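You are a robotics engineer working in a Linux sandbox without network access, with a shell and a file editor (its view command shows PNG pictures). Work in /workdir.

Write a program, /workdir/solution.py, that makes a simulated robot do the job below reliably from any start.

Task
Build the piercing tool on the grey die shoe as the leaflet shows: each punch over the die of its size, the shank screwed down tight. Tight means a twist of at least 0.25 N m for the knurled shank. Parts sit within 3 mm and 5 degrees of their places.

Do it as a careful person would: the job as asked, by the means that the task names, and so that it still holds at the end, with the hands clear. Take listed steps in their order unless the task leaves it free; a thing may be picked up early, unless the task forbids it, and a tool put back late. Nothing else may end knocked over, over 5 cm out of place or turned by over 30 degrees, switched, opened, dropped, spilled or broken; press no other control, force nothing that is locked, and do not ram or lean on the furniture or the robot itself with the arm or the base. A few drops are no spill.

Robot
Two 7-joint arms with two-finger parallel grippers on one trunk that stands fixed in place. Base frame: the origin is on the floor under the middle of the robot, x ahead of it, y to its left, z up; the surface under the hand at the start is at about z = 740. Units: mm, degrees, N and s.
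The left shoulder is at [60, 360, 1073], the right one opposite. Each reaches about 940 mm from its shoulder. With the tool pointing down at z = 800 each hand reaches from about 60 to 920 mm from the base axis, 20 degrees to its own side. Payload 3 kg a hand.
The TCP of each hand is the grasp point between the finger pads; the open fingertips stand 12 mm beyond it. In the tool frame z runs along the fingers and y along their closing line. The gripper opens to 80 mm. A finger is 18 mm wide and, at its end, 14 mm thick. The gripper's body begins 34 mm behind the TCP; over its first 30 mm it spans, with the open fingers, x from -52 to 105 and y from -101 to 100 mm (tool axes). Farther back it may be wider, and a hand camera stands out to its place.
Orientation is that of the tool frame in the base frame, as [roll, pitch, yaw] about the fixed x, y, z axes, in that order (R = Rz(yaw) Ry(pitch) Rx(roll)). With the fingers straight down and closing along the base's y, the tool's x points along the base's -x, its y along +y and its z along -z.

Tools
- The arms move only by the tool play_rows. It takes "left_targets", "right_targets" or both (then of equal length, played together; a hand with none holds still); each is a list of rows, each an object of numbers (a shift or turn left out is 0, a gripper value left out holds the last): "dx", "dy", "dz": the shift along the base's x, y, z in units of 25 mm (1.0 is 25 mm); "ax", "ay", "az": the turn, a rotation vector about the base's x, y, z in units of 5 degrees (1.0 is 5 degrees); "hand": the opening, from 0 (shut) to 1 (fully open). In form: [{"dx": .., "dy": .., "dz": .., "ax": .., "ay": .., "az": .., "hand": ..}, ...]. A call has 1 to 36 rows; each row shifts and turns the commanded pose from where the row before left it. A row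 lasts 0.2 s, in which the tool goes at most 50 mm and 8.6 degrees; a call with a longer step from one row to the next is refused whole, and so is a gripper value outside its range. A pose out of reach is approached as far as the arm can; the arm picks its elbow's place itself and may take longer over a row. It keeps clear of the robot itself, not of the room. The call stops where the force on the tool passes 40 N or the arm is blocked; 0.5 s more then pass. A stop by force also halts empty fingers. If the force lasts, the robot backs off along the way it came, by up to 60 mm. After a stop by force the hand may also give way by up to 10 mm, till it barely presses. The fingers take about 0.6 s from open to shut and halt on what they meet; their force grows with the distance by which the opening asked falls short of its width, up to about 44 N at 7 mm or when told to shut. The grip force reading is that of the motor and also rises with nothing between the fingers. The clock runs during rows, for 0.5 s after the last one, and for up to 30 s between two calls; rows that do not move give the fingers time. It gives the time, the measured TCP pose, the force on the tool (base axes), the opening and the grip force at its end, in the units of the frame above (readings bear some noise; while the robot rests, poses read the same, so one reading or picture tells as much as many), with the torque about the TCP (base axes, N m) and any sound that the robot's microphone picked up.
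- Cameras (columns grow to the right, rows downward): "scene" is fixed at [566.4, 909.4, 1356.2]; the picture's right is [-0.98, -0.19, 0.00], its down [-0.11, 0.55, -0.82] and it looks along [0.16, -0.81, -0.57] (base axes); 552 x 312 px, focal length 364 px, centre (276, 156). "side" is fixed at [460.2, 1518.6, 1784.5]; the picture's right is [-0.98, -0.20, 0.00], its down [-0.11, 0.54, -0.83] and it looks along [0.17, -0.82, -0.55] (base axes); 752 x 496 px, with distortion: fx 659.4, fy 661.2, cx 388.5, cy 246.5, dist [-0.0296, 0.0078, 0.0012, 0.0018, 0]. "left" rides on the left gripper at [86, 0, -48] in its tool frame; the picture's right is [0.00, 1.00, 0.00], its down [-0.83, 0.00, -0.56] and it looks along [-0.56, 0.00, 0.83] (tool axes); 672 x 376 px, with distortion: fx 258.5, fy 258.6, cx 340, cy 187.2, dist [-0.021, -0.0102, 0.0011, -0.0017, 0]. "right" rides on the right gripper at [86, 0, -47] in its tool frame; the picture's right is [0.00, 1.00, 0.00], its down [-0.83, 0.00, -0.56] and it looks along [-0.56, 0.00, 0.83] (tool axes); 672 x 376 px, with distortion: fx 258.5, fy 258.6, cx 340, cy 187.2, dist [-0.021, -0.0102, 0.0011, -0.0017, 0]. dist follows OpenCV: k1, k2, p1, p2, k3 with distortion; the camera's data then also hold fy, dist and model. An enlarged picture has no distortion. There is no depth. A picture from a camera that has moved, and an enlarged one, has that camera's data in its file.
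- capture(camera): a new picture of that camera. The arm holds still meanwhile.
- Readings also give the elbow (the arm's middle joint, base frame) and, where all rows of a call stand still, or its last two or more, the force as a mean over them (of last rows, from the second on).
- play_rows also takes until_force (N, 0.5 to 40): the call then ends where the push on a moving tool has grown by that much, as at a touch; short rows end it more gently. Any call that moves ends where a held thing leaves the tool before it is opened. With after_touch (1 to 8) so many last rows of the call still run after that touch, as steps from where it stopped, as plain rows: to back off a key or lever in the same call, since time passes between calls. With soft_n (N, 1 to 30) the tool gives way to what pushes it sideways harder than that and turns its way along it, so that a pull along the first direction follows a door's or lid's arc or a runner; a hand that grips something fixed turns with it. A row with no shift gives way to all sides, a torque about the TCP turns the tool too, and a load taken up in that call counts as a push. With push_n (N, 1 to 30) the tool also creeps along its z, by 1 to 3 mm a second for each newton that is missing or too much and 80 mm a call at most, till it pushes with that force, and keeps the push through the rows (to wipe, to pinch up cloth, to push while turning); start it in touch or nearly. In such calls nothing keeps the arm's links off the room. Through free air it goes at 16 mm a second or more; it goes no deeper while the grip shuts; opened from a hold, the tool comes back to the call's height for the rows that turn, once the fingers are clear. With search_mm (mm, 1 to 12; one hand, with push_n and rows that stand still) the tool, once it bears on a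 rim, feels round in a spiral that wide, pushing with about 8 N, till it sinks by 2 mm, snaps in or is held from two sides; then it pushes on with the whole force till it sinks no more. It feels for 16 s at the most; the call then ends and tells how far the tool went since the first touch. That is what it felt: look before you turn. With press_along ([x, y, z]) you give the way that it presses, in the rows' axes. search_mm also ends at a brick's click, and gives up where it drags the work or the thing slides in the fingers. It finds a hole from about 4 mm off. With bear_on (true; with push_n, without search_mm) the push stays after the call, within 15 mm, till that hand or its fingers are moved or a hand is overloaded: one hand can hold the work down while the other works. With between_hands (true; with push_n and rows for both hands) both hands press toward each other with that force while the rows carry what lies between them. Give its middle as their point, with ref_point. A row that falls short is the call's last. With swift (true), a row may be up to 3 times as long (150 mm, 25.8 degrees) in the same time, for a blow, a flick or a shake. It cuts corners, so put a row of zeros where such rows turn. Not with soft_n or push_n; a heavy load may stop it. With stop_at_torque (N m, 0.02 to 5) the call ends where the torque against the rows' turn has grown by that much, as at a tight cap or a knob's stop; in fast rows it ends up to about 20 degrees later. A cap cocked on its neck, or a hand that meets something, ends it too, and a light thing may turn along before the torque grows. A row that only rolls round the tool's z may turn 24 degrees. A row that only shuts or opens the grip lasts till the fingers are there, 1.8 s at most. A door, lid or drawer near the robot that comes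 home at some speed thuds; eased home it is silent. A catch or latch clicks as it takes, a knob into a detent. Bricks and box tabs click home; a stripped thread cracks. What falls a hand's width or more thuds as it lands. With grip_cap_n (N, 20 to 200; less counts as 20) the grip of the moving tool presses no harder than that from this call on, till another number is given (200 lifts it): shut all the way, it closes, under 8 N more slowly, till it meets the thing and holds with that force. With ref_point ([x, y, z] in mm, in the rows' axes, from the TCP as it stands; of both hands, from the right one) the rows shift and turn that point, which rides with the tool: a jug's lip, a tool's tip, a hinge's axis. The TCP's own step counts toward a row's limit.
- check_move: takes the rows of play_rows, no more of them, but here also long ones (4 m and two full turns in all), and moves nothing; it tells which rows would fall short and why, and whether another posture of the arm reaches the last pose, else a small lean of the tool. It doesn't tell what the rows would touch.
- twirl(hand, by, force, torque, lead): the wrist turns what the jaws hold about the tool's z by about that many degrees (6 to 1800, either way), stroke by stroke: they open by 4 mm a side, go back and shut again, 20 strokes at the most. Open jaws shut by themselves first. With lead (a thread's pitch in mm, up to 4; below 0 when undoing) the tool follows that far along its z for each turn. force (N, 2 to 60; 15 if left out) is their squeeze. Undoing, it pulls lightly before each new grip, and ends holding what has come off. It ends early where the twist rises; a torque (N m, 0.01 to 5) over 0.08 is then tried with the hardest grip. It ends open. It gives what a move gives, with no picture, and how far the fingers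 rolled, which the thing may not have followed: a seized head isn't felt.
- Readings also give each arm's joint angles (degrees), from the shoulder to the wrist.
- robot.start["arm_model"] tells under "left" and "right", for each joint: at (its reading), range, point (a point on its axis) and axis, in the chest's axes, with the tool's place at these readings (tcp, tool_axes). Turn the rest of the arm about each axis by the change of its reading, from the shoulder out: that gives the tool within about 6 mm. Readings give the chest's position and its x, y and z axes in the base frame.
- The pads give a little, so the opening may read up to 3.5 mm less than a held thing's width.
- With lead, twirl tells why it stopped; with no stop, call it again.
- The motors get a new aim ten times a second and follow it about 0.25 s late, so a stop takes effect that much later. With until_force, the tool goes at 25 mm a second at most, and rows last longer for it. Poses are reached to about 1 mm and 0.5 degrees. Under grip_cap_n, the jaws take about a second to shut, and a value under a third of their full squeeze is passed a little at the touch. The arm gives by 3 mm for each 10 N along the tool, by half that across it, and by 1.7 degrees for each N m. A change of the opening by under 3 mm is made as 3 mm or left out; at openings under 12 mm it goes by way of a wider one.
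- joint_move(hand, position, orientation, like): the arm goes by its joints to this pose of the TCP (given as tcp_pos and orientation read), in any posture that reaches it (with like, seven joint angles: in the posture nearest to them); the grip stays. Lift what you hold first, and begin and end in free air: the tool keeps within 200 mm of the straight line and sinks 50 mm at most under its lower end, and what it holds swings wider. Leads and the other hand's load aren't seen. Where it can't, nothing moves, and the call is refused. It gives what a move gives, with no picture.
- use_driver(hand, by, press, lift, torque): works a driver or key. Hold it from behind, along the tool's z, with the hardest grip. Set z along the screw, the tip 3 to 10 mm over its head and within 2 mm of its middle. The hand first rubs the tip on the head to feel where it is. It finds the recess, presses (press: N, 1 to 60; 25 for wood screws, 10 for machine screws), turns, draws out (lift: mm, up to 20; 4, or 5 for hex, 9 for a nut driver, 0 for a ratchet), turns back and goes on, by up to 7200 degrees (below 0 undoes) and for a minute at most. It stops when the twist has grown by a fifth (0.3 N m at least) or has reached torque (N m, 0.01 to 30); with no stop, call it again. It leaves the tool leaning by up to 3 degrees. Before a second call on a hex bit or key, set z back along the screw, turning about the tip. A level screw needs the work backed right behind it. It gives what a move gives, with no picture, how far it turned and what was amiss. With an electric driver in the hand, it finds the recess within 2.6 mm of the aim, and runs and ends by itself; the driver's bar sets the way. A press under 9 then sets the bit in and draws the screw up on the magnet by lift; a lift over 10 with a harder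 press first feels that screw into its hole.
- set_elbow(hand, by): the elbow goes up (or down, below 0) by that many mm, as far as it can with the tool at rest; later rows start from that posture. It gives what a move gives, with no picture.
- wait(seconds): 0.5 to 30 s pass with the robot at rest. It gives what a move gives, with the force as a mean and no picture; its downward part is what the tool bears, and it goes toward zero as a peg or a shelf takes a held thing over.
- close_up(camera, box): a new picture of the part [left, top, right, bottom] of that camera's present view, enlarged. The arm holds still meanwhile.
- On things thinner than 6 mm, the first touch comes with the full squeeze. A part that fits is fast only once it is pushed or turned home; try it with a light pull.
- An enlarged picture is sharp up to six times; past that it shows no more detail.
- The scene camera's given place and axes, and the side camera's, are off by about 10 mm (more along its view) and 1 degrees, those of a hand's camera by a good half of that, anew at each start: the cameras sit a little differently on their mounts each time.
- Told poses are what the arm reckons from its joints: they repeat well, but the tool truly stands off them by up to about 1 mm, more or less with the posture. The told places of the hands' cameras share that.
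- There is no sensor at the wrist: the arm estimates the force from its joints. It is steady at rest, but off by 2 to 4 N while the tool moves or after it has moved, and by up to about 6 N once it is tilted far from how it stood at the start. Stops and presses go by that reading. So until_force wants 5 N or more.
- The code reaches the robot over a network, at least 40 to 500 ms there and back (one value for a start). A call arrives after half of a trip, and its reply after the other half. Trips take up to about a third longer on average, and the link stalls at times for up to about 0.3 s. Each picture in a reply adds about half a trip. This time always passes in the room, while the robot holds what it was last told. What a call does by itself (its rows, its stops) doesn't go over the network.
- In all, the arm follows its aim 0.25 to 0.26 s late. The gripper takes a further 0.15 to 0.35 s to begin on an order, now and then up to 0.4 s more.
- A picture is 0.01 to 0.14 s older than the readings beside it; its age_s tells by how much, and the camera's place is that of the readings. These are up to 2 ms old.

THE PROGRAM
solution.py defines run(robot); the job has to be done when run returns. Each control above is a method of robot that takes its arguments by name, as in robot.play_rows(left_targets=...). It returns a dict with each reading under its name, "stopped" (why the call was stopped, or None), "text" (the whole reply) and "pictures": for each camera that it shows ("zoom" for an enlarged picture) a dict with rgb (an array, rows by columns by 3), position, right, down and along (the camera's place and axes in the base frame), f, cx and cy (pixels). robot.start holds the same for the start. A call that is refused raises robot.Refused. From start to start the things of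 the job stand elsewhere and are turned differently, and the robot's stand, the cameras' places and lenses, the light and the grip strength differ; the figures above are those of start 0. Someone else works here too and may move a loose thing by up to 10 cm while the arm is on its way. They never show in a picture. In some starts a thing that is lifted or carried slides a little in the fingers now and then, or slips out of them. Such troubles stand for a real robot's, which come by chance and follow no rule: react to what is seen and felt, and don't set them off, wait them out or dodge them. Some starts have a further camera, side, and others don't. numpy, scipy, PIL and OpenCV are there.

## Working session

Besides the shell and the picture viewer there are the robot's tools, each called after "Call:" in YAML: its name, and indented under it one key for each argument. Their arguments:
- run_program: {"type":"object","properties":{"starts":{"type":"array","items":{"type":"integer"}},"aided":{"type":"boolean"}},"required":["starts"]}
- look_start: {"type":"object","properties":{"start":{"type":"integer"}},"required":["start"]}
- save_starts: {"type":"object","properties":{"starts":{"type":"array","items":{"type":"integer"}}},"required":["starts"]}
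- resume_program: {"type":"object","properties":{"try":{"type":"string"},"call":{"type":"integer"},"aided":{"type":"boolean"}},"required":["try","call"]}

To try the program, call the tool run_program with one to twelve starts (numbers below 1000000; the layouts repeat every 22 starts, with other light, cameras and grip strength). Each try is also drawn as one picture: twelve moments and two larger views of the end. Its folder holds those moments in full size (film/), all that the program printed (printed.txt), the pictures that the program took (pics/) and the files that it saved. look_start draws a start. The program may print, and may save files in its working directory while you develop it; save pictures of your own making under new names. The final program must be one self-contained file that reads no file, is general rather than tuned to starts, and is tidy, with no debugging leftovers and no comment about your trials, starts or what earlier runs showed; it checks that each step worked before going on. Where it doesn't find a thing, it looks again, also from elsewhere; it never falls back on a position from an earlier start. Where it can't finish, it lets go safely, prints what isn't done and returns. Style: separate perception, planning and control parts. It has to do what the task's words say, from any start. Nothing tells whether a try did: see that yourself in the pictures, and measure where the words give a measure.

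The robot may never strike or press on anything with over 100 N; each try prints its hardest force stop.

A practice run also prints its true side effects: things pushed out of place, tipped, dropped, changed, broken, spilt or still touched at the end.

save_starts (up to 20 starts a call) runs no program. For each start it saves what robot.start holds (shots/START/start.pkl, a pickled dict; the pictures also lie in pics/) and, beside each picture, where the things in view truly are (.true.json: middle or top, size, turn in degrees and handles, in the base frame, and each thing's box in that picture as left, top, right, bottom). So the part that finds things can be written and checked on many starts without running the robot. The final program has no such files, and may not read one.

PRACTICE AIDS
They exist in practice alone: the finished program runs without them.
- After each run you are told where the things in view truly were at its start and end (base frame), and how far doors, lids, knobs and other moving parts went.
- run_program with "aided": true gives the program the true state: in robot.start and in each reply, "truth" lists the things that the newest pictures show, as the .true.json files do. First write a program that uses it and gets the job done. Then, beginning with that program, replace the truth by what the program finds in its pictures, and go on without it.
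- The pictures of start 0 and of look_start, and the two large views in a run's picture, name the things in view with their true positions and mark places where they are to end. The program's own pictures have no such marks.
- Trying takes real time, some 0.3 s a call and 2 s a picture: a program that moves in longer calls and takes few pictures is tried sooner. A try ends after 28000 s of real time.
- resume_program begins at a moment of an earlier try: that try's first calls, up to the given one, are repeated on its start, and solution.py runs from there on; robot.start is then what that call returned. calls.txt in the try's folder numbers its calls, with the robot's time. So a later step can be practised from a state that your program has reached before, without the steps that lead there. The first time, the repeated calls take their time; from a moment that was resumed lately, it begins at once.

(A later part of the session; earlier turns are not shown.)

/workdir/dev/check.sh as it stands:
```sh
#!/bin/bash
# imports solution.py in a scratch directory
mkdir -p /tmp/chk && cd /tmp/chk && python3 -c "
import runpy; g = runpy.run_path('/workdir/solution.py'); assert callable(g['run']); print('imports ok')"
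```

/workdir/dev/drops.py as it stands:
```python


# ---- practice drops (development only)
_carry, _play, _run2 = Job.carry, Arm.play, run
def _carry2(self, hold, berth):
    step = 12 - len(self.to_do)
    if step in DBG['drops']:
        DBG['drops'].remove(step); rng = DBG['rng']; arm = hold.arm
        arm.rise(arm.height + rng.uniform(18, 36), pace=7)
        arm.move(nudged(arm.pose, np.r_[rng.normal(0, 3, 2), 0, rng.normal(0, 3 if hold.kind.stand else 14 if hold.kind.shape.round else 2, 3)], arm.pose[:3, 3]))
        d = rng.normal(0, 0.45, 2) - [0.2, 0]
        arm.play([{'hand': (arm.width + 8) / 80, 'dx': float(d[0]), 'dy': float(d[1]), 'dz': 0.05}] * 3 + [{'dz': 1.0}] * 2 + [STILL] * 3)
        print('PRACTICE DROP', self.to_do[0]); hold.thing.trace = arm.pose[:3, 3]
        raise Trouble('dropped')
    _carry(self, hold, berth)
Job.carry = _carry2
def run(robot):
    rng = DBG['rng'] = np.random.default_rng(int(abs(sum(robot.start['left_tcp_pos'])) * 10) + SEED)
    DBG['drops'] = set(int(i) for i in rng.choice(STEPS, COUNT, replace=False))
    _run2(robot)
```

```bash
cd /workdir && python -c "
import cv2,numpy as np
d='runs/072_start234/pics/'
ims=[cv2.resize(cv2.imread(d+n+'.png'),(672,376)) for n in ('206_left','213_left','221_left','228_right','236_left','209_zoom')]
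cv2.imwrite('/tmp/m.png',np.vstack([np.hstack(ims[i:i+2]) for i in (0,2,4)]))"; cat src/a_geometry.py | sed -n 60,290p
```

```text
def raised(pose, by):
    return shifted(pose, UP * by)


def yaw_of(pose):
    return math.degrees(math.atan2(pose[1, 0], pose[0, 0]))


def bearing_of(pose):
    """The direction in which the pose's z leans."""
    return math.degrees(math.atan2(pose[1, 2], pose[0, 2]))


def spun(pose, angle):
    return pose @ upright([0, 0, 0], angle)


def nudged(pose, change, pivot):
    """The pose shifted by change[:3] and turned by change[3:] about the pivot (base axes)."""
    rotation = turn(change[3:])
    return frame(pivot + change[:3] - rotation @ pivot, rotation) @ pose


def angle_between(a, b):
    return math.degrees(math.acos(np.clip(unit(a) @ unit(b), -1, 1)))


def lean_of(pose):
    return angle_between(pose[:3, 2], UP)


def stands(pose):
    return lean_of(pose) < 10


def gap_between(a, b):
    """The shift and the turn from one pose to another."""
    cosine = (np.trace(a[:3, :3].T @ b[:3, :3]) - 1) / 2
    return float(np.linalg.norm(a[:3, 3] - b[:3, 3])), math.degrees(math.acos(np.clip(cosine, -1, 1)))


def wrap(angle):
    return (angle + 180) % 360 - 180


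@dataclass
class Box:
    low: tuple
    high: tuple

    def blocks(self, points, eye):
        """Which of the sight lines from the points to the eye pass through the solid."""
        ray = eye - points
        ray = np.where(np.abs(ray) < 1e-9, 1e-9, ray)
        a, b = (self.low - points) / ray, (self.high - points) / ray
        return np.maximum(np.minimum(a, b).max(1), 0) < np.minimum(np.maximum(a, b).min(1), 1)

    def distance(self, points):
        out = np.maximum(self.low - points, points - self.high)
        return np.linalg.norm(np.maximum(out, 0), axis=-1) + np.minimum(out.max(-1), 0)

    def skin(self, spacing):
        axes = [np.linspace(a, b, math.ceil((b - a) / spacing) + 1) for a, b in zip(self.low, self.high)]
        points = np.stack(np.meshgrid(*axes), -1).reshape(-1, 3)
        return points[self.distance(points) > -1e-6]


@dataclass
class Cylinder:
    radius: float
    low: float
    high: float

    def blocks(self, points, eye):
        ray = eye - points
        rise = np.where(np.abs(ray[:, 2]) < 1e-9, 1e-9, ray[:, 2])
        t0, t1 = (self.low - points[:, 2]) / rise, (self.high - points[:, 2]) / rise
        a = (ray[:, :2] ** 2).sum(1) + 1e-9
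        b = (ray[:, :2] * points[:, :2]).sum(1)
        gap = b * b - a * ((points[:, :2] ** 2).sum(1) - self.radius ** 2)
        root = np.sqrt(np.maximum(gap, 0))
        enter = np.maximum(np.maximum(np.minimum(t0, t1), (-b - root) / a), 0)
        leave = np.minimum(np.minimum(np.maximum(t0, t1), (-b + root) / a), 1)
        return (gap > 0) & (enter < leave)

    def distance(self, points):
        out = np.stack([np.hypot(points[..., 0], points[..., 1]) - self.radius,
                        np.maximum(self.low - points[..., 2], points[..., 2] - self.high)], -1)
        return np.linalg.norm(np.maximum(out, 0), axis=-1) + np.minimum(out.max(-1), 0)


def ring(radius, z, x=0.0, spacing=1.5):
    """Points and tangents of a level circle, as rows of six numbers."""
    a = np.linspace(0, 2 * np.pi, max(20, int(2 * np.pi * radius / spacing)), endpoint=False)
    c, s, o = np.cos(a), np.sin(a), np.zeros_like(a)
    return np.stack([x + radius * c, radius * s, o + z, -s, c, o], 1)


def line(start, end, spacing=1.5):
    start, end = np.asarray(start, float), np.asarray(end, float)
    count = max(1, int(np.linalg.norm(end - start) / spacing))
    t = ((np.arange(count) + 0.5) / count)[:, None]
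    return np.hstack([start + t * (end - start), np.tile(unit(end - start), (count, 1))])


def rounded_rectangle(length, width, corner, z, spacing=3.0):
    a, b = length / 2 - corner, width / 2 - corner
    arcs = ring(corner, z, spacing=spacing)
    arcs[:, :2] += np.sign(arcs[:, :2] + 1e-9) * [a, b]
    sides = [line([-s * a, -s * width / 2, z], [s * a, -s * width / 2, z], spacing) for s in (1, -1)]
    ends = [line([s * length / 2, -s * b, z], [s * length / 2, s * b, z], spacing) for s in (1, -1)]
    return np.vstack([arcs] + sides + ends)


class Turned:
    """A part made on a lathe: its outer profile of (radius, height) pairs, and its bore."""

    round = True

    def __init__(self, profile, bore=0.0):
        self.profile, self.bore = np.array(profile, float), bore
        self.radius, self.height = self.profile.max(0)
        steps = list(zip(self.profile[:-1], self.profile[1:]))
        self.flanks = [(a, b) for a, b in steps if b[1] - a[1] > 1.6]
        self.solids = [Cylinder(max(a[0], b[0]), a[1], b[1]) for a, b in steps if b[1] > a[1]]
        self.core = [Cylinder(min(a[0], b[0]) - 0.15, a[1] + 0.05, b[1] - 0.05)
                     for a, b in steps if b[1] > a[1]]
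        rings = [ring(r, z) for r, z in self.profile]
        self.rims = np.vstack(rings + [ring(bore, z) for z in (0, self.height) if bore])
        self.hull = np.vstack(rings)[:, :3]

    def on_face(self, x, y, inset=0.0):
        """Which of these points of the upper face's plane lie on the face."""
        radius = np.hypot(x, y)
        return (radius < self.profile[-1, 0] - inset) & (radius >= (self.bore + inset if self.bore else 0))

    def edges(self, eye):
        """The edges that can be seen from this point of the part's frame."""
        bearing, away = math.atan2(eye[1], eye[0]), math.hypot(eye[0], eye[1])
        found = [self.rims]
        for (r0, z0), (r1, z1) in self.flanks:
            facing = (r0 + (r1 - r0) / (z1 - z0) * (eye[2] - z0)) / max(away, 1e-6)
            for side in (-1, 1) if abs(facing) < 1 else ():
                a = bearing + side * math.acos(facing)
                c, s = math.cos(a), math.sin(a)
                found.append(line([r0 * c, r0 * s, z0], [r1 * c, r1 * s, z1]))
        return unhidden(np.vstack(found), eye, self.core)


class Slab:
    """A plate with round corners and a row of chamfered holes, each (x, radius, chamfer)."""

    round = False

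    def __init__(self, length, width, height, corner, holes, rings=()):
        self.length, self.width, self.height, self.holes = length, width, height, holes
        self.radius = math.hypot(length, width) / 2
        self.solids = [Box((-length / 2, -width / 2, 0), (length / 2, width / 2, height))]
        self.core = [Box((0.6 - length / 2, 0.6 - width / 2, 0.4),
                         (length / 2 - 0.6, width / 2 - 0.6, height - 1.5))]
        face = [rounded_rectangle(length - 0.6, width - 0.6, corner, height - 0.3)]
        face += [ring(r + chamfer, height, x) for x, r, chamfer in holes]
        face += [ring(r, height, x) for x, r in rings]
        self.face = np.vstack(face)
        self.foot = rounded_rectangle(length, width, corner, 0.3, spacing=6.0)
        self.throats = np.vstack([np.zeros((0, 6))] + [ring(r, height - c, x) for x, r, c in holes if c])
        self.hull = np.vstack([self.foot[:, :3], self.foot[:, :3] + UP * height])

    def on_face(self, x, y, inset=0.0):
        on = (np.abs(x) < self.length / 2 - inset) & (np.abs(y) < self.width / 2 - inset)
        for middle, radius, chamfer in self.holes:
            on &= np.hypot(x - middle, y) > radius + chamfer + inset
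        return on

    def edges(self, eye):
        sight = unit(eye - self.throats[:, :3])
        inward = np.cross(UP, self.throats[:, 3:])
        lit = (sight * (inward + UP)).sum(1) > 0.6
        outward = np.cross(self.foot[:, 3:], UP)
        near = (unit(eye - self.foot[:, :3]) * outward).sum(1) > 0.15
        return np.vstack([self.face, self.throats[lit], self.foot[near]])


def middle_of(shape, pose):
    return apply(pose, [0, 0, shape.height / 2])


def span_of(shape, pose):
    """The heights of the shape's lowest and highest points."""
    heights = apply(pose, shape.hull)[:, 2]
    return heights.min(), heights.max()


def laid(shape, place, bearing, lean):
    """The pose of a shape that rests on a place with its axis leaning toward the bearing."""
    pose = frame(rotation=turn([0, 0, bearing]) @ turn([0, lean, 0])) @ frame([0, 0, -shape.height / 2])
    return shifted(pose, place - UP * span_of(shape, pose)[0])


def end_for_end(shape, pose):
    return pose @ frame([0, 0, shape.height], turn([180, 0, 0]))


def unhidden(edges, eye, solids):
    keep = np.ones(len(edges), bool)
    for solid in solids:
        keep &= ~solid.blocks(edges[:, :3], eye)
    return edges[keep]


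@dataclass
class Body:
    """Solids at a pose: something that hides the view or must not be run into."""
    solids: list
    pose: np.ndarray

    def blocks(self, points, eye):
        back = inverse(self.pose)
        points, eye = apply(back, points), apply(back, eye)
        return np.any([solid.blocks(points, eye) for solid in self.solids], 0)

    def distance(self, points):
        points = apply(inverse(self.pose), points)
        return np.min([solid.distance(points) for solid in self.solids], 0)
```

View /tmp/m.png

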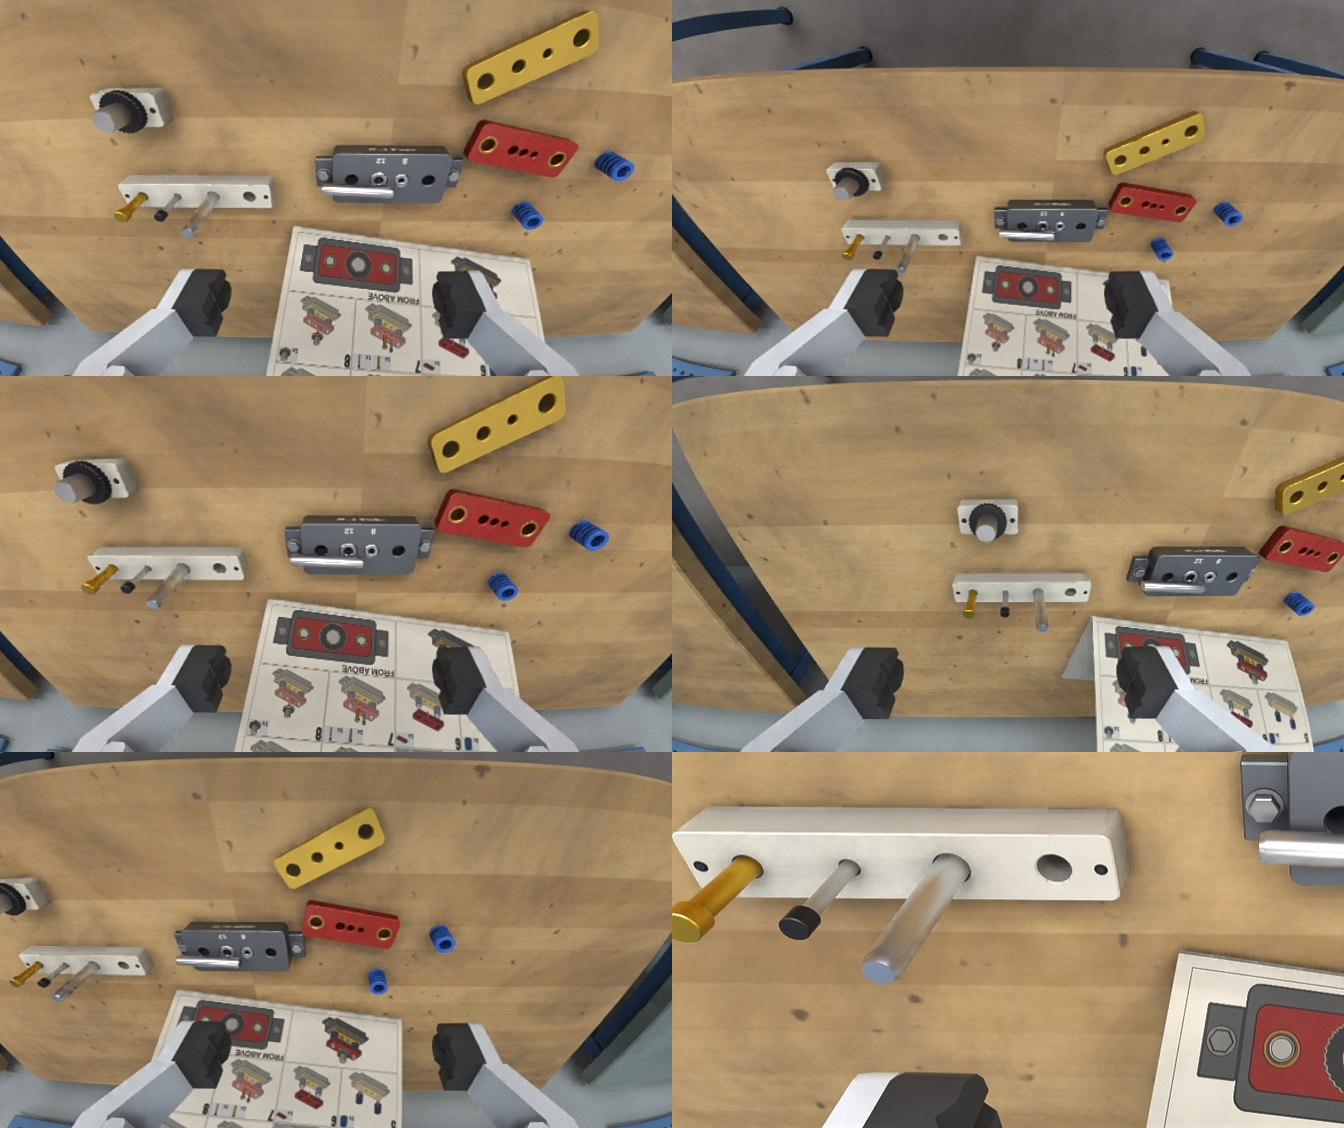

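```bash
cd /workdir && cat src/c_vision.py; cat dev/debug.py; cat dev/exp.sh; cat dev/x_go1.py; ls dev
```

```text
# ----------------------------------------------------------------------------------------------
# Perception: fitting shapes to the edges in a picture
# ----------------------------------------------------------------------------------------------

class View:
    """A picture and the pose of its camera, corrected by what is known of the camera's mount."""

    def __init__(self, picture, mount=np.eye(4), wood=None):
        self.rgb = np.ascontiguousarray(picture["rgb"])
        axes = np.stack([picture["right"], picture["down"], picture["along"]], 1)
        u, _, vt = np.linalg.svd(axes)
        self.told = frame(picture["position"], u @ vt)
        self.pose = self.told @ mount
        self.focal = np.array([picture["f"], picture.get("fy", picture["f"])], float)
        self.centre = np.array([picture["cx"], picture["cy"]], float) - 0.5
        self.dist = picture.get("dist")
        self.size = np.array(self.rgb.shape[1::-1])
        self.wood, self.tool, self.screens = wood, None, []
        self._slopes, self._heeded = {}, 1.0

    @property
    def eye(self):
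        return self.pose[:3, 3]

    def project(self, points, pose=None):
        local = apply(inverse(self.pose if pose is None else pose), points)
        xy = local[..., :2] / np.maximum(local[..., 2:], 1.0)
        if self.dist is not None:
            k1, k2, p1, p2, k3 = self.dist
            x, y = np.clip(xy[..., 0], -1.7, 1.7), np.clip(xy[..., 1], -1.1, 1.1)
            r2 = x * x + y * y
            gain = 1 + r2 * (k1 + r2 * (k2 + r2 * k3))
            xy = np.stack([x * gain + 2 * p1 * x * y + p2 * (r2 + 2 * x * x),
                           y * gain + p1 * (r2 + 2 * y * y) + 2 * p2 * x * y], -1)
        return xy * self.focal + self.centre

    def scale(self, points):
        """Pixels to the millimetre at these points."""
        return self.focal[0] / np.maximum(apply(inverse(self.pose), points)[..., 2], 1.0)

    def inside(self, pixels, margin=2):
        return ((pixels >= margin) & (pixels <= self.size - 1 - margin)).all(-1)

    def sees(self, points, others=()):
        seen = self.inside(self.project(points))
        for body in itertools.chain(self.screens, others):
            seen &= ~body.blocks(points, self.eye)
        return seen

    def overlook(self, bodies):
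        """Makes the view blind to all edges on and within the outlines of these bodies and the fingers."""
        pixels = np.stack(np.meshgrid(*(np.arange(2, side, 4) for side in self.size)), -1)
        rays = np.dstack([(pixels - self.centre) / self.focal, np.ones(pixels.shape[:2])])
        ends = apply(self.pose, 700 * rays.reshape(-1, 3))
        free = self.sees(ends, bodies).reshape(pixels.shape[:2]).astype(np.float32)
        self._heeded = cv2.resize(cv2.erode(free, np.ones((3, 3))), tuple(self.size))[..., None]
        self._slopes, self.screens = {}, []
        return self

    def colours(self, points):
        return sample(self.rgb, self.project(points)).astype(np.float32)

    def slopes(self, blur):
        """The structure tensor (xx, xy, yy) of the colours, in units of the picture's grain."""
        if blur not in self._slopes:
            tone = cv2.GaussianBlur(np.sqrt(self.rgb.astype(np.float32) + 8), (0, 0), blur)
            dx, dy = (cv2.Scharr(tone, -1, a, 1 - a, scale=1 / 32) for a in (1, 0))
            tensor = np.dstack([(dx * dx).sum(2), (dx * dy).sum(2), (dy * dy).sum(2)])
            grain = np.median(tensor[..., 0] + tensor[..., 2]) + (0.02 / blur) ** 2
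            self._slopes[blur] = (tensor * self._heeded / grain).astype(np.float32)
        return self._slopes[blur]

    def edge_strength(self, pixels, normals, blur):
        """How steeply the colour changes across a line through each pixel, and not along it."""
        xx, xy, yy = np.moveaxis(sample(self.slopes(blur), pixels), -1, 0)
        nx, ny = normals[..., 0], normals[..., 1]
        across = xx * nx * nx + 2 * xy * nx * ny + yy * ny * ny
        steep = np.sqrt(np.maximum(across, 0)) - 1.5 * np.sqrt(np.maximum(xx + yy - across, 0))
        return np.maximum(steep, 0) * self.inside(pixels)


def sample(image, pixels):
    flat = np.asarray(pixels, np.float32).reshape(-1, 2)
    count = len(flat)
    padded = np.zeros((-(-max(count, 1) // 1024) * 1024, 2), np.float32)
    padded[:count] = flat
    values = cv2.remap(image, padded.reshape(-1, 1024, 2), None, cv2.INTER_LINEAR,
                       borderMode=cv2.BORDER_REPLICATE)
    return values.reshape(len(padded), -1)[:count].reshape(np.shape(pixels)[:-1] + image.shape[2:])


def credit(strength):
    """How much an edge of this strength counts, from 0 to 1."""
    return strength ** 2 / (strength ** 2 + 9.0)


def traced(view, pose, edges):
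    """The pixels of edge points, their normals in the picture and the shares of their length that show."""
    points = apply(pose, edges[:, :3])
    pixels = view.project(points)
    steps = (view.project(apply(pose, edges[:, :3] + 0.1 * edges[:, 3:])) - pixels) / 0.1
    return pixels, unit(steps[:, ::-1] * [1, -1]), np.linalg.norm(steps, axis=1) / view.scale(points)


def outline(view, shape, pose, others=()):
    """The shape's edge points in sight (in its own frame), and their normals in the picture.

    Of edges that are seen nearly end on, only a few points are kept.
    """
    edges = shape.edges(apply(inverse(pose), view.eye))
    edges = edges[view.sees(apply(pose, edges[:, :3]), others)]
    _, normals, lengths = traced(view, pose, edges)
    kept = np.diff(np.cumsum(np.minimum(2.2 * lengths, 1)) // 1, prepend=0) > 0
    return edges[kept, :3], normals[kept]


@dataclass
class Match:
    pose: np.ndarray
    score: float
    count: int = 0
    spread: np.ndarray = None


def outline_scores(view, shape, pose, shifts, step, others):
    """For each shift of the pose, how strong the edges under the shape's outline are."""
    points, normals = outline(view, shape, pose, others)
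    if len(points) < 15:
        return np.zeros(len(shifts))
    some = np.linspace(0, len(points) - 1, min(len(points), 160)).astype(int)
    pixels = view.project(apply(pose, points[some])[None] + shifts[:, None])
    blur = float(np.clip(round(0.5 * step * view.scale(middle_of(shape, pose))), 1, 4))
    strength = view.edge_strength(pixels, normals[some][None], blur)
    return (strength / (strength + 8)).mean(1)


def sweep(views, shape, poses, shifts, others=(), keep=3):
    """The best of all these poses under all these shifts, judged by the edges under the outline."""
    step = np.sort(np.linalg.norm(shifts - shifts[0], axis=1))[1]
    found = []
    for pose in poses:
        scores = np.mean([outline_scores(view, shape, pose, shifts, step, others) for view in views], 0)
        for _ in range(keep):
            best = scores.argmax()
            found.append(Match(shifted(pose, shifts[best]), float(scores[best])))
            scores[np.linalg.norm(shifts - shifts[best], axis=1) < 2.5 * step] = -1
    return sorted(found, key=lambda match: -match.score)[:keep]


def grid(*axes):
    """All shifts along the given (direction, reach, step) axes."""
    shifts = np.zeros((1, 3))
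    for direction, reach, step in axes:
        count = int(round(reach / step))
        along = np.arange(-count, count + 1)[:, None] * step * np.asarray(direction, float)
        shifts = (shifts[:, None] + along[None]).reshape(-1, 3)
    return shifts


def level_grid(reach, step):
    return grid(((1, 0, 0), reach, step), ((0, 1, 0), reach, step))


def edge_candidates(view, pixels, normals, reach):
    """Offsets and credits of the edges that cross each normal within the reach."""
    t = np.arange(-math.ceil(reach) - 1, math.ceil(reach) + 1.1, 0.5)
    strength = view.edge_strength(pixels[:, None] + t[:, None] * normals[:, None], normals[:, None], 1.0)
    before, here, after = strength[:, :-2], strength[:, 1:-1], strength[:, 2:]
    peak = (here > before) & (here >= after)
    offsets = t[1:-1] + 0.25 * (before - after) / np.minimum(before - 2 * here + after, -1e-6) * peak
    return offsets, credit(here) * peak * (0.5 + 0.5 * here / (here.max(1, keepdims=True) + 1e-6))


def refine(views, shape, start, doubt, others=(), reach=1.5):
    """Pulls the shape's outline onto the edges in the views.

    doubt is the 6 x 6 covariance of the start's shift and turn about the shape's middle.
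    """
    middle = np.array([0, 0, shape.height / 2])
    stiffness = np.linalg.inv(doubt)
    pose, score, count, normal_matrix = start, 0.0, 0, stiffness
    for widths in ((0.6, 0.45, 0.35, 0.25), (0.3, 0.2, 0.12), (0.0, 0.0, 0.0)):
        pivot, rows = apply(pose, middle), []
        for view in views:
            points, normals = outline(view, shape, pose, others)
            pixels = view.project(apply(pose, points))
            slope = np.stack([((view.project(apply(nudged(pose, 0.01 * axis, pivot), points)) - pixels)
                               * normals).sum(1) / 0.01 for axis in np.eye(6)], 1)
            span = max(reach * view.scale(pivot), 2.5)
            rows.append((slope, span) + edge_candidates(view, pixels, normals, span))
        count = sum(len(row[0]) for row in rows)
        if count < 15:
            return Match(start, 0.0, count, doubt)
        strayed = np.r_[pivot - apply(start, middle), turn_vector(pose[:3, :3] @ start[:3, :3].T)]
        change = np.zeros(6)
        for width in np.repeat(widths, 2):
            normal_matrix, pull, score = stiffness.copy(), -stiffness @ strayed, 0.0
            for slope, span, offsets, credits in rows:
                sigma = max(width * span, 0.9)
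                miss = offsets - (slope @ change)[:, None]
                weights = credits * np.exp(-0.5 * (miss / sigma) ** 2)
                total = weights.sum(1)
                aim = (weights * offsets).sum(1) / (total + 1e-9)
                trust = total / (total + 0.25) / (4 * sigma ** 2)
                normal_matrix += slope.T @ (slope * trust[:, None])
                pull += slope.T @ (aim * trust)
                score += weights.max(1).sum() / count
            change = np.linalg.solve(normal_matrix, pull)
        pose = nudged(pose, change, pivot)
    return Match(pose, float(score), count, np.linalg.inv(normal_matrix))


def evidence(view, shape, pose):
    """The length of the shape's outline that shows as edges, as a share of a usual view's outline.

    An edge that has no counterpart on the other side counts for little.
    """
    pixels, normals, lengths = traced(view, pose, shape.edges(apply(inverse(pose), view.eye)))
    offsets, credits = edge_candidates(view, pixels, normals, 2.5)
    shown = (credits * np.exp(-0.5 * offsets ** 2)).max(1) * lengths
    sides = np.sign(((pixels - view.project(middle_of(shape, pose))) * normals).sum(1))
    usual = 0.75 * len(shape.edges(np.array([200.0, 0, 200])))
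    return (shown.sum() - 0.7 * np.linalg.norm(shown * sides @ normals)) / usual


def doubt_of(shift, spin, axes=np.eye(3), lever=(0, 0, 0)):
    """A covariance from the doubts in shift (mm) and turn (degrees) along the given axes.

    lever leads from the point that it turns about to the shape's middle.
    """
    both = np.kron(np.eye(2), axes)
    both[:3, 3:] = np.radians(np.cross(axes.T, lever)).T
    return both @ np.diag(np.r_[shift, spin].astype(float) ** 2) @ both.T


def best_of(matches):
    return max(matches, key=lambda match: match.score)


def locate(view, shape, poses, shifts, doubt, others=(), keep=3):
    """The best match of the shape near the given poses."""
    matches = [refine([view], shape, rough.pose, doubt, others)
               for rough in sweep([view], shape, poses, shifts, others, keep)]
    return best_of(matches + [Match(poses[0], 0.0, 0, doubt)])




# ---- development logging
import hashlib, pickle, copy, sys, builtins
_F = open('log.txt', 'w')
def print(*a):
    builtins.print(*a, file=_F); _F.flush()
    if not (isinstance(a[0], str) and '#' in a[0][:9]): builtins.print(*a)
np.set_printoptions(suppress=True, linewidth=200, precision=2)
LOG = []; DBG = {}
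def _t(): return f"{DBG['link'].readings['time']:6.1f} #{DBG['n']}"
def _wrap(owner, name, after):
    if not (name in owner if isinstance(owner, dict) else hasattr(owner, name)): return
    old = getattr(owner, name) if not isinstance(owner, dict) else owner[name]
    def new(*a, **k):
        r = old(*a, **k); after(r, *a, **k); return r
    if isinstance(owner, dict): owner[name] = new
    else: setattr(owner, name, new)
def _st(arm): 
    T = arm.pose
    return f"{arm.side[0]} {T[:3,3]} h{heading_of(T):.0f} t{math.degrees(math.asin(T[2,0])):.1f} r{math.degrees(math.asin(T[2,1])):.1f} F{arm.reading('ft_force')} w{arm.width}"
def _truth(kind, pose):
    key = kind.name.split()[-2:] if 'spring' not in kind.name else ['spring']
    c = apply(pose, [0, 0, kind.shape.height / 2])
    ts = [t for t in DBG.get('truth', []) if all(k in t['name'] for k in kind.name.split()[-3:])]
    if not ts: return ''
    t = min(ts, key=lambda t: np.linalg.norm(c - t['centre']))
    return f" err{c - t['centre']} tilt{t['tilt']}"
def _rec(tag, view, kind, rough, m, others):
    v = copy.copy(view); v._slopes = {}; v._heeded = 1.0; h = hashlib.md5(view.rgb.tobytes()).hexdigest(); v.rgb = None
    LOG.append(dict(tag=tag, n=DBG['n'], md5=h, view=v.__dict__ | {'screens': [(b.pose, [(type(s).__name__, s.__dict__) for s in b.solids]) for b in view.screens]},
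                    kind=kind.name, rough=rough, pose=m.pose, score=m.score, truth=DBG.get('truth'),
                    others=[(b.pose, [(type(s).__name__, s.__dict__) for s in b.solids]) for b in others]))
    print(_t(), f"  {tag} {kind.name} {m.score:.2f} n{m.count} {m.pose[:3,3]} d{m.pose[:3,3]-rough[:3,3]} y{yaw_of(m.pose):.1f} l{lean_of(m.pose):.1f}" + _truth(kind, m.pose))
_wrap(globals(), 'fit_resting', lambda r, view, kind, rough, reach, others=(), *a, **k: _rec('fit', view, kind, rough, r, others))
_wrap(globals(), 'fit_upright', lambda r, view, kind, rough, reach, others=(), *a, **k: _rec('fit', view, kind, rough, r, others))
_wrap(globals(), 'face_likeness', lambda r, *a: print(_t(), f'     tint {r:.2f}'))
for _name in DEBUG_FITS if 'DEBUG_FITS' in globals() else []: pass
if 'find_guide' in globals(): _wrap(globals(), 'find_guide', lambda r, view, thing, others: _rec('guide', view, thing.kind, thing.pose, r, others))
if 'fit_held' in globals(): _wrap(globals(), 'fit_held', lambda r, view, kind, held, *a, **k: _rec('held', view, kind, view.tool @ held, r, []))
_wrap(globals(), 'calibrate', lambda r, s: print(_t(), '  cal', r[0][:3, 3], f'{yaw_of(r[0]):.2f}', *[np.r_[m[:3, 3], turn_vector(m[:3, :3])] for m in r[1].values()]))
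_wrap(globals(), 'plan_next_move', lambda g, arms, things, berth, bench: g.arm and print(_t(), f"PLAN {g.thing.kind.name} {g.arm.side} cost {g.cost:.0f} twist {g.arm.reach.twist(g.tool):.0f} tilt {tilt_of(g.tool):.0f} at {g.tool[:3,3]} w{g.grip.width} lean {lean_of(g.thing.pose):.0f}", '' if g.berth is berth else f"STOPOVER {g.berth.pose[:3,3]} lean {lean_of(g.berth.pose):.0f}"))
def _m(kind, m): return f"{m.score:.2f} {middle_of(kind.shape, m.pose)} b{bearing_of(m.pose):.0f} l{lean_of(m.pose):.0f}"
def _hue(*a): return ''
_wrap(globals(), 'lead_in', lambda r, view, kind, *a: (print(_t(), '  lead', [_m(kind, m) + _hue(view, kind, m) for m in r.matches[:2]]), [_rec('lead', view, kind, m.pose, m, []) for m in r.matches[:1]]))
_wrap(globals(), 'follow_lead', lambda r, view, kind, lead, *a: (print(_t(), f'  follow apart {angle_between(view.eye - r.pose[:3,3], lead.view.eye - r.pose[:3,3]):.0f}', _m(kind, r), _hue(view, kind, r)), _rec('follow', view, kind, lead.matches[0].pose, r, [])))
_wrap(globals(), 'find_in_hole', lambda r, views, kind, pose, others: (print(_t(), '  in hole', None if r is None else r[:3, 3] - pose[:3, 3]), [_rec('hole', v, kind, pose, refine([v], kind.shape, pose if r is None else r, doubt_of([1.5, 1.5, 3], [1.5] * 3), others), others) for v in views]))
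_wrap(Job, 'recover', lambda r, job, thing: print(_t(), 'RECOVER', thing.kind.name, None if thing.pose is None else _m(thing.kind, Match(thing.pose, 0)) + _truth(thing.kind, thing.pose)))
_wrap(Arm, 'push', lambda r, arm, force, *a, **k: print(_t(), f'  push {force:.0f}', _st(arm)))
_wrap(Arm, 'feel_for_hole', lambda r, arm, *a: print(_t(), '  FEEL', _st(arm), arm.link.readings['stopped']))
_wrap(Arm, 'settle', lambda r, arm, target, **k: print(_t(), '  settle', _st(arm), 'off', arm.pose[:3, 3] - target[:3, 3]))
_wrap(Arm, 'travel', lambda r, arm, *a, **k: print(_t(), '  travel', _st(arm), arm.reading('joint angles').round().astype(int)))
_wrap(Arm, 'twirl', lambda r, arm, *a, **k: print(_t(), '  twirl', a, _st(arm)))
_wrap(Arm, 'run_down', lambda r, arm, *a: print(_t(), '  run_down', a, _st(arm), arm.reading('joint angles')))
_wrap(Arm, 'wring', lambda r, arm, *a: print(_t(), f'  wring {r:.2f}', _st(arm)))
_wrap(Arm, 'screw_on', lambda r, arm, *a: print(_t(), f'  screw', _st(arm)))
_wrap(Arm, 'lower', lambda r, arm, *a: print(_t(), '  lower', _st(arm)))
_wrap(Job, 'press', lambda r, *a: print(_t(), f'  proud {r:.1f}'))
_wrap(Job, 'take', lambda r, job, g: print(_t(), '  took', _st(g.arm), 'grip', g.arm.reading('grip_force'), 'held', (r if isinstance(r, np.ndarray) else r.pose)[:3, 3]))
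_wrap(Link, '__init__', lambda r, link, robot: DBG.update(link=link))
STATES = {}
_wrap(Job, '__init__', lambda r, job, robot: DBG.update(job=job, start={k: v for k, v in robot.start.items() if k != 'truth'} | {'pictures': {c: {k: v for k, v in p.items() if k != 'rgb'} for c, p in robot.start.get('pictures', {}).items()}}))
_wrap(Arm, 'grip', lambda r, arm, *a: print(_t(), '  grip', _st(arm), arm.reading('grip_force'), 'M', arm.reading('moment')))
def _dump():
    job = DBG.get('job')
    if job is None: return
    b = job.bench
    STATES[DBG['n']] = dict(todo=len(job.to_do), v=2, parts=[(t.pose, t.fitted) for t in b.parts], lost=[(t.former, t.trace) for t in b.parts], shoe=b.shoe.pose, rack=b.rack.pose, holder=b.holder,
                            eyes={e.side: (e.mount, e.wood, e.on_tool) for e in job.eyes.values()})
class _Spy:
    def __init__(s, robot): s.r = robot; s.start = robot.start; s.Refused = robot.Refused
    def __getattr__(s, name):
        def call(**k):
            _dump(); DBG['n'] += 1; r = getattr(s.r, name)(**k)
            if r.get('truth') is not None and r.get('pictures'): DBG['truth'] = r['truth']
            ex = [l[:200] for l in r['text'].split('\n') if not l.startswith(('left_', 'right_', 'chest', 'time', 'left joints', 'right joints', 'stops so far', 'fingers rolled', 'strokes'))]
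            if name == 'play_rows' and any(row.get('az') == -0.2 for rows in k.values() if isinstance(rows, list) for row in rows if isinstance(row, dict)): print(_t(), '     M', r['left_moment'], r['right_moment'], r['left_orientation'][2], r['right_orientation'][2])
            if name == 'twirl': print(_t(), '     rolled', r['fingers rolled'], r.get('strokes'), r['time'], r[k['hand'] + '_tcp_pos'], r[k['hand'] + '_grip_width'])
            if ex and name not in ('capture', 'close_up'): print(_t(), '  !', ex)
            return r
        return call
_run = run
def run(robot):
    DBG['n'] = 0
    try: _run(_Spy(robot))
    finally:
        pickle.dump(LOG, open('log.pkl', 'wb')); pickle.dump((DBG.get('start'), STATES), open('states.pkl', 'wb'))
        sys.stdout.flush()
#!/bin/bash
# dev/exp.sh RUN CALL file.py -> solution.py = src + debug + state of that try at that call + experiment's trial(job, robot)
cd /workdir; cat src/*.py dev/debug.py > solution.py
python3 - "$1" "$2" >> solution.py <<'P'
import pickle,sys,base64,zlib
start,S=pickle.load(open(f'runs/{sys.argv[1]}/states.pkl','rb')); n=int(sys.argv[2])
print(f"CALL={n}\nSTATE={base64.b64encode(zlib.compress(pickle.dumps((start,S[min(n,max(S))],[next((S[k]['parts'][i][0] for k in sorted(S,reverse=True) if k<=n and S[k]['parts'][i][0] is not None),None) for i in range(11)]))))!r}")
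P
cat dev/exp_head.py "$3" >> solution.py; python3 -c "import ast;ast.parse(open('solution.py').read())"
dev/check.sh
def trial(job, spy):
    go_on(job, 1)
    tr(spy, 'spring', 'pillar', 'button', 'punch', 'shank', 'plate')
ba0.py
ba1.py
base.py
build.sh
check.sh
col.py
col2.py
d_left.npy
d_right.npy
debug.py
drop.sh
drops.py
ed.py
exp.sh
exp_head.py
geo0.pkl
lib.py
logs.py
mounts0.pkl
proto_base.py
sheet.py
t1.py
t10.py
t11.py
t12.py
t13.py
t14.py
t15.py
t2.py
t3.py
t30.py
t31.py
t32.py
t33.py
t34.py
t35.py
t36.py
t4.py
t5.py
t6.py
t7.py
t8.py
t9.py
topview.py
v10.py
x_drop.py
x_go1.py
x_go2.py
```

```bash
cd /workdir && cat dev/exp_head.py dev/x_drop.py dev/drop.sh; for d in runs/*; do [ -f $d/states.pkl ] && echo -n "$(basename $d) "; done | tail -c 900
```

```text
import base64, zlib
def restore(robot):
    start, st, FORMER = pickle.loads(zlib.decompress(base64.b64decode(STATE)))
    for p in start['pictures'].values(): p['rgb'] = np.full((376, 672, 3), 100, np.uint8)
    spy = _Spy(robot); spy.start = start; DBG['n'] = CALL
    job = Job(spy); b = job.bench
    for t, (pose, fitted) in zip(b.parts, st['parts']): t.pose, t.fitted = pose, fitted
    b.shoe.pose, b.rack.pose, b.holder = st['shoe'], st['rack'], st['holder']
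    if b.holder is not None and b.holder.ndim == 2: b.holder = b.holder[:3, 3] - UP * SHANK.stand
    for t, (former, trace) in zip(b.parts, st.get('lost', [])): t.former, t.trace = former, trace
    for e in job.eyes.values(): e.mount, e.wood, e.on_tool = st['eyes'][e.side]
    job.to_do = job.to_do[-st['todo']:]
    job.arms['left'].play([STILL])
    for t, former in zip(b.parts, FORMER):
        if t.pose is None and t.former is None:
            arm = min(job.arms.values(), key=lambda a: a.width); t.former, t.trace = former, arm.pose[:3, 3]
    return job, spy
def go_on(job, count=99):
    try:
        for step in LEAFLET[12 - len(job.to_do):][:count]: job.persist(job.fit, step)
        if count == 99: job.persist(job.tighten); job.clear()
    except Trouble as t: print('STOPPED', t)
def tr(spy, *names, cam='left'):
    r = spy.capture(camera=cam)
    print('    ', [(t['name'][-11:], t['centre'], t['yaw'], t['tilt']) for t in r['truth'] if any(n in t['name'] for n in names)])
def say(tag, arm): print(tag, _t(), _st(arm), 'g', arm.reading('grip_force'))
def part(job, kind, i=0): return [t for t in job.bench.parts if t.kind is kind][i]
def run(robot):
    try: trial(*restore(robot))
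    finally:
        pickle.dump(LOG, open('log.pkl', 'wb')); pickle.dump((DBG.get('start'), STATES), open('states.pkl', 'wb'))
def trial(job, spy):
    b = job.bench; rng = np.random.default_rng(CALL)
    for step in [LEAFLET[i] for i in (10, 8, 9, 2, 3, 0, 1, 5, 6, 4, 7)]:
        try:
            things = [t for t in b.known() if t.kind is step.kind]
            hold = job.take(plan_grasp(job.arms.values(), things, b.berth(step), b)); arm = hold.arm
            rows = [{'dz': 1.3}, {'dz': 1.3, 'hand': (step.kind.width + 3.5) / 80}, {'dz': 0.6}, {'dy': float(rng.uniform(-1, 1)), 'dx': -.3}, STILL, STILL, STILL, STILL]
            if step.kind.stand == 0 and step.kind.shape.round: arm.move(raised(arm.pose, 20)); arm.move(arm.pose @ frame(rotation=turn([0, -30, 0])))
            arm.play(rows); spy.wait(seconds=3)
        except Trouble as t: print('trouble', t)
    out = []
    def note(tag, v): 
        d = copy.copy(v); d.rgb = None; d._slopes = {}
        LOG.append(dict(tag=tag, n=DBG['n'], md5=hashlib.md5(v.rgb.tobytes()).hexdigest(), truth=DBG['truth'], shoe=b.shoe.pose, rack=b.rack.pose, holder=b.holder,
            view=d.__dict__ | {'screens': [(x.pose, [(type(s).__name__, s.__dict__) for s in x.solids]) for x in v.screens]}))
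    seen = {}
    for side, pos in [('left', (640, 280, 1020)), ('left', (700, 100, 1000)), ('right', (640, -150, 1020)), ('right', (760, -150, 960))]:
        eye = job.look_out(side, pos); note('wide', eye.wide())
        for t in list(DBG['truth']):
            seen[t['name'] + str(t['centre'])] = t
            if t['tilt'] > 5 and abs(t['centre'][1] - pos[1]) < 200 and 'leaf' not in t['name']:
                note('close', eye.close(Turned([(30, 0), (30, 1)]), upright(np.add(t['centre'], [6, -5, 0])), 35))
    print([(t['name'][-11:], t['centre'], t['yaw'], t['tilt']) for t in seen.values()])
#!/bin/bash
# dev/drop.sh SEED COUNT "steps"
cd /workdir; cat src/*.py dev/debug.py dev/drops.py > solution.py; echo "SEED, COUNT, STEPS = $1, $2, [$3]" >> solution.py; dev/check.sh
t71 047_start72 047_start73 047_start74 047_start75 047_start76 047_start77 048_start66 049_start66 050_start71 053_start122 053_start66 053_start71 053_start79 053_start80 053_start81 053_start82 053_start83 053_start84 053_start85 053_start88 053_start89 054_start1 054_start12 054_start14 054_start16 054_start18 054_start19 054_start3 054_start5 054_start7 054_start9 055_start5 056_start5 057_start14 058_start14 059_start16 060_start3 061_start0 061_start10 061_start11 061_start13 061_start15 061_start17 061_start2 061_start4 061_start6 061_start8 062_start4 063_start144 063_start20 063_start21 063_start32 063_start33 063_start35 063_start36 063_start37 063_start38 063_start39 063_start40 063_start41 065_start226 067_start12 067_start226 067_start3 068_start12 068_start226 068_start3 068_start5 069_start12 069_start226 069_start3 069_start5 069_start7 069_start9 070_start3 071_start12 # Notes (task: piercing tool)
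```

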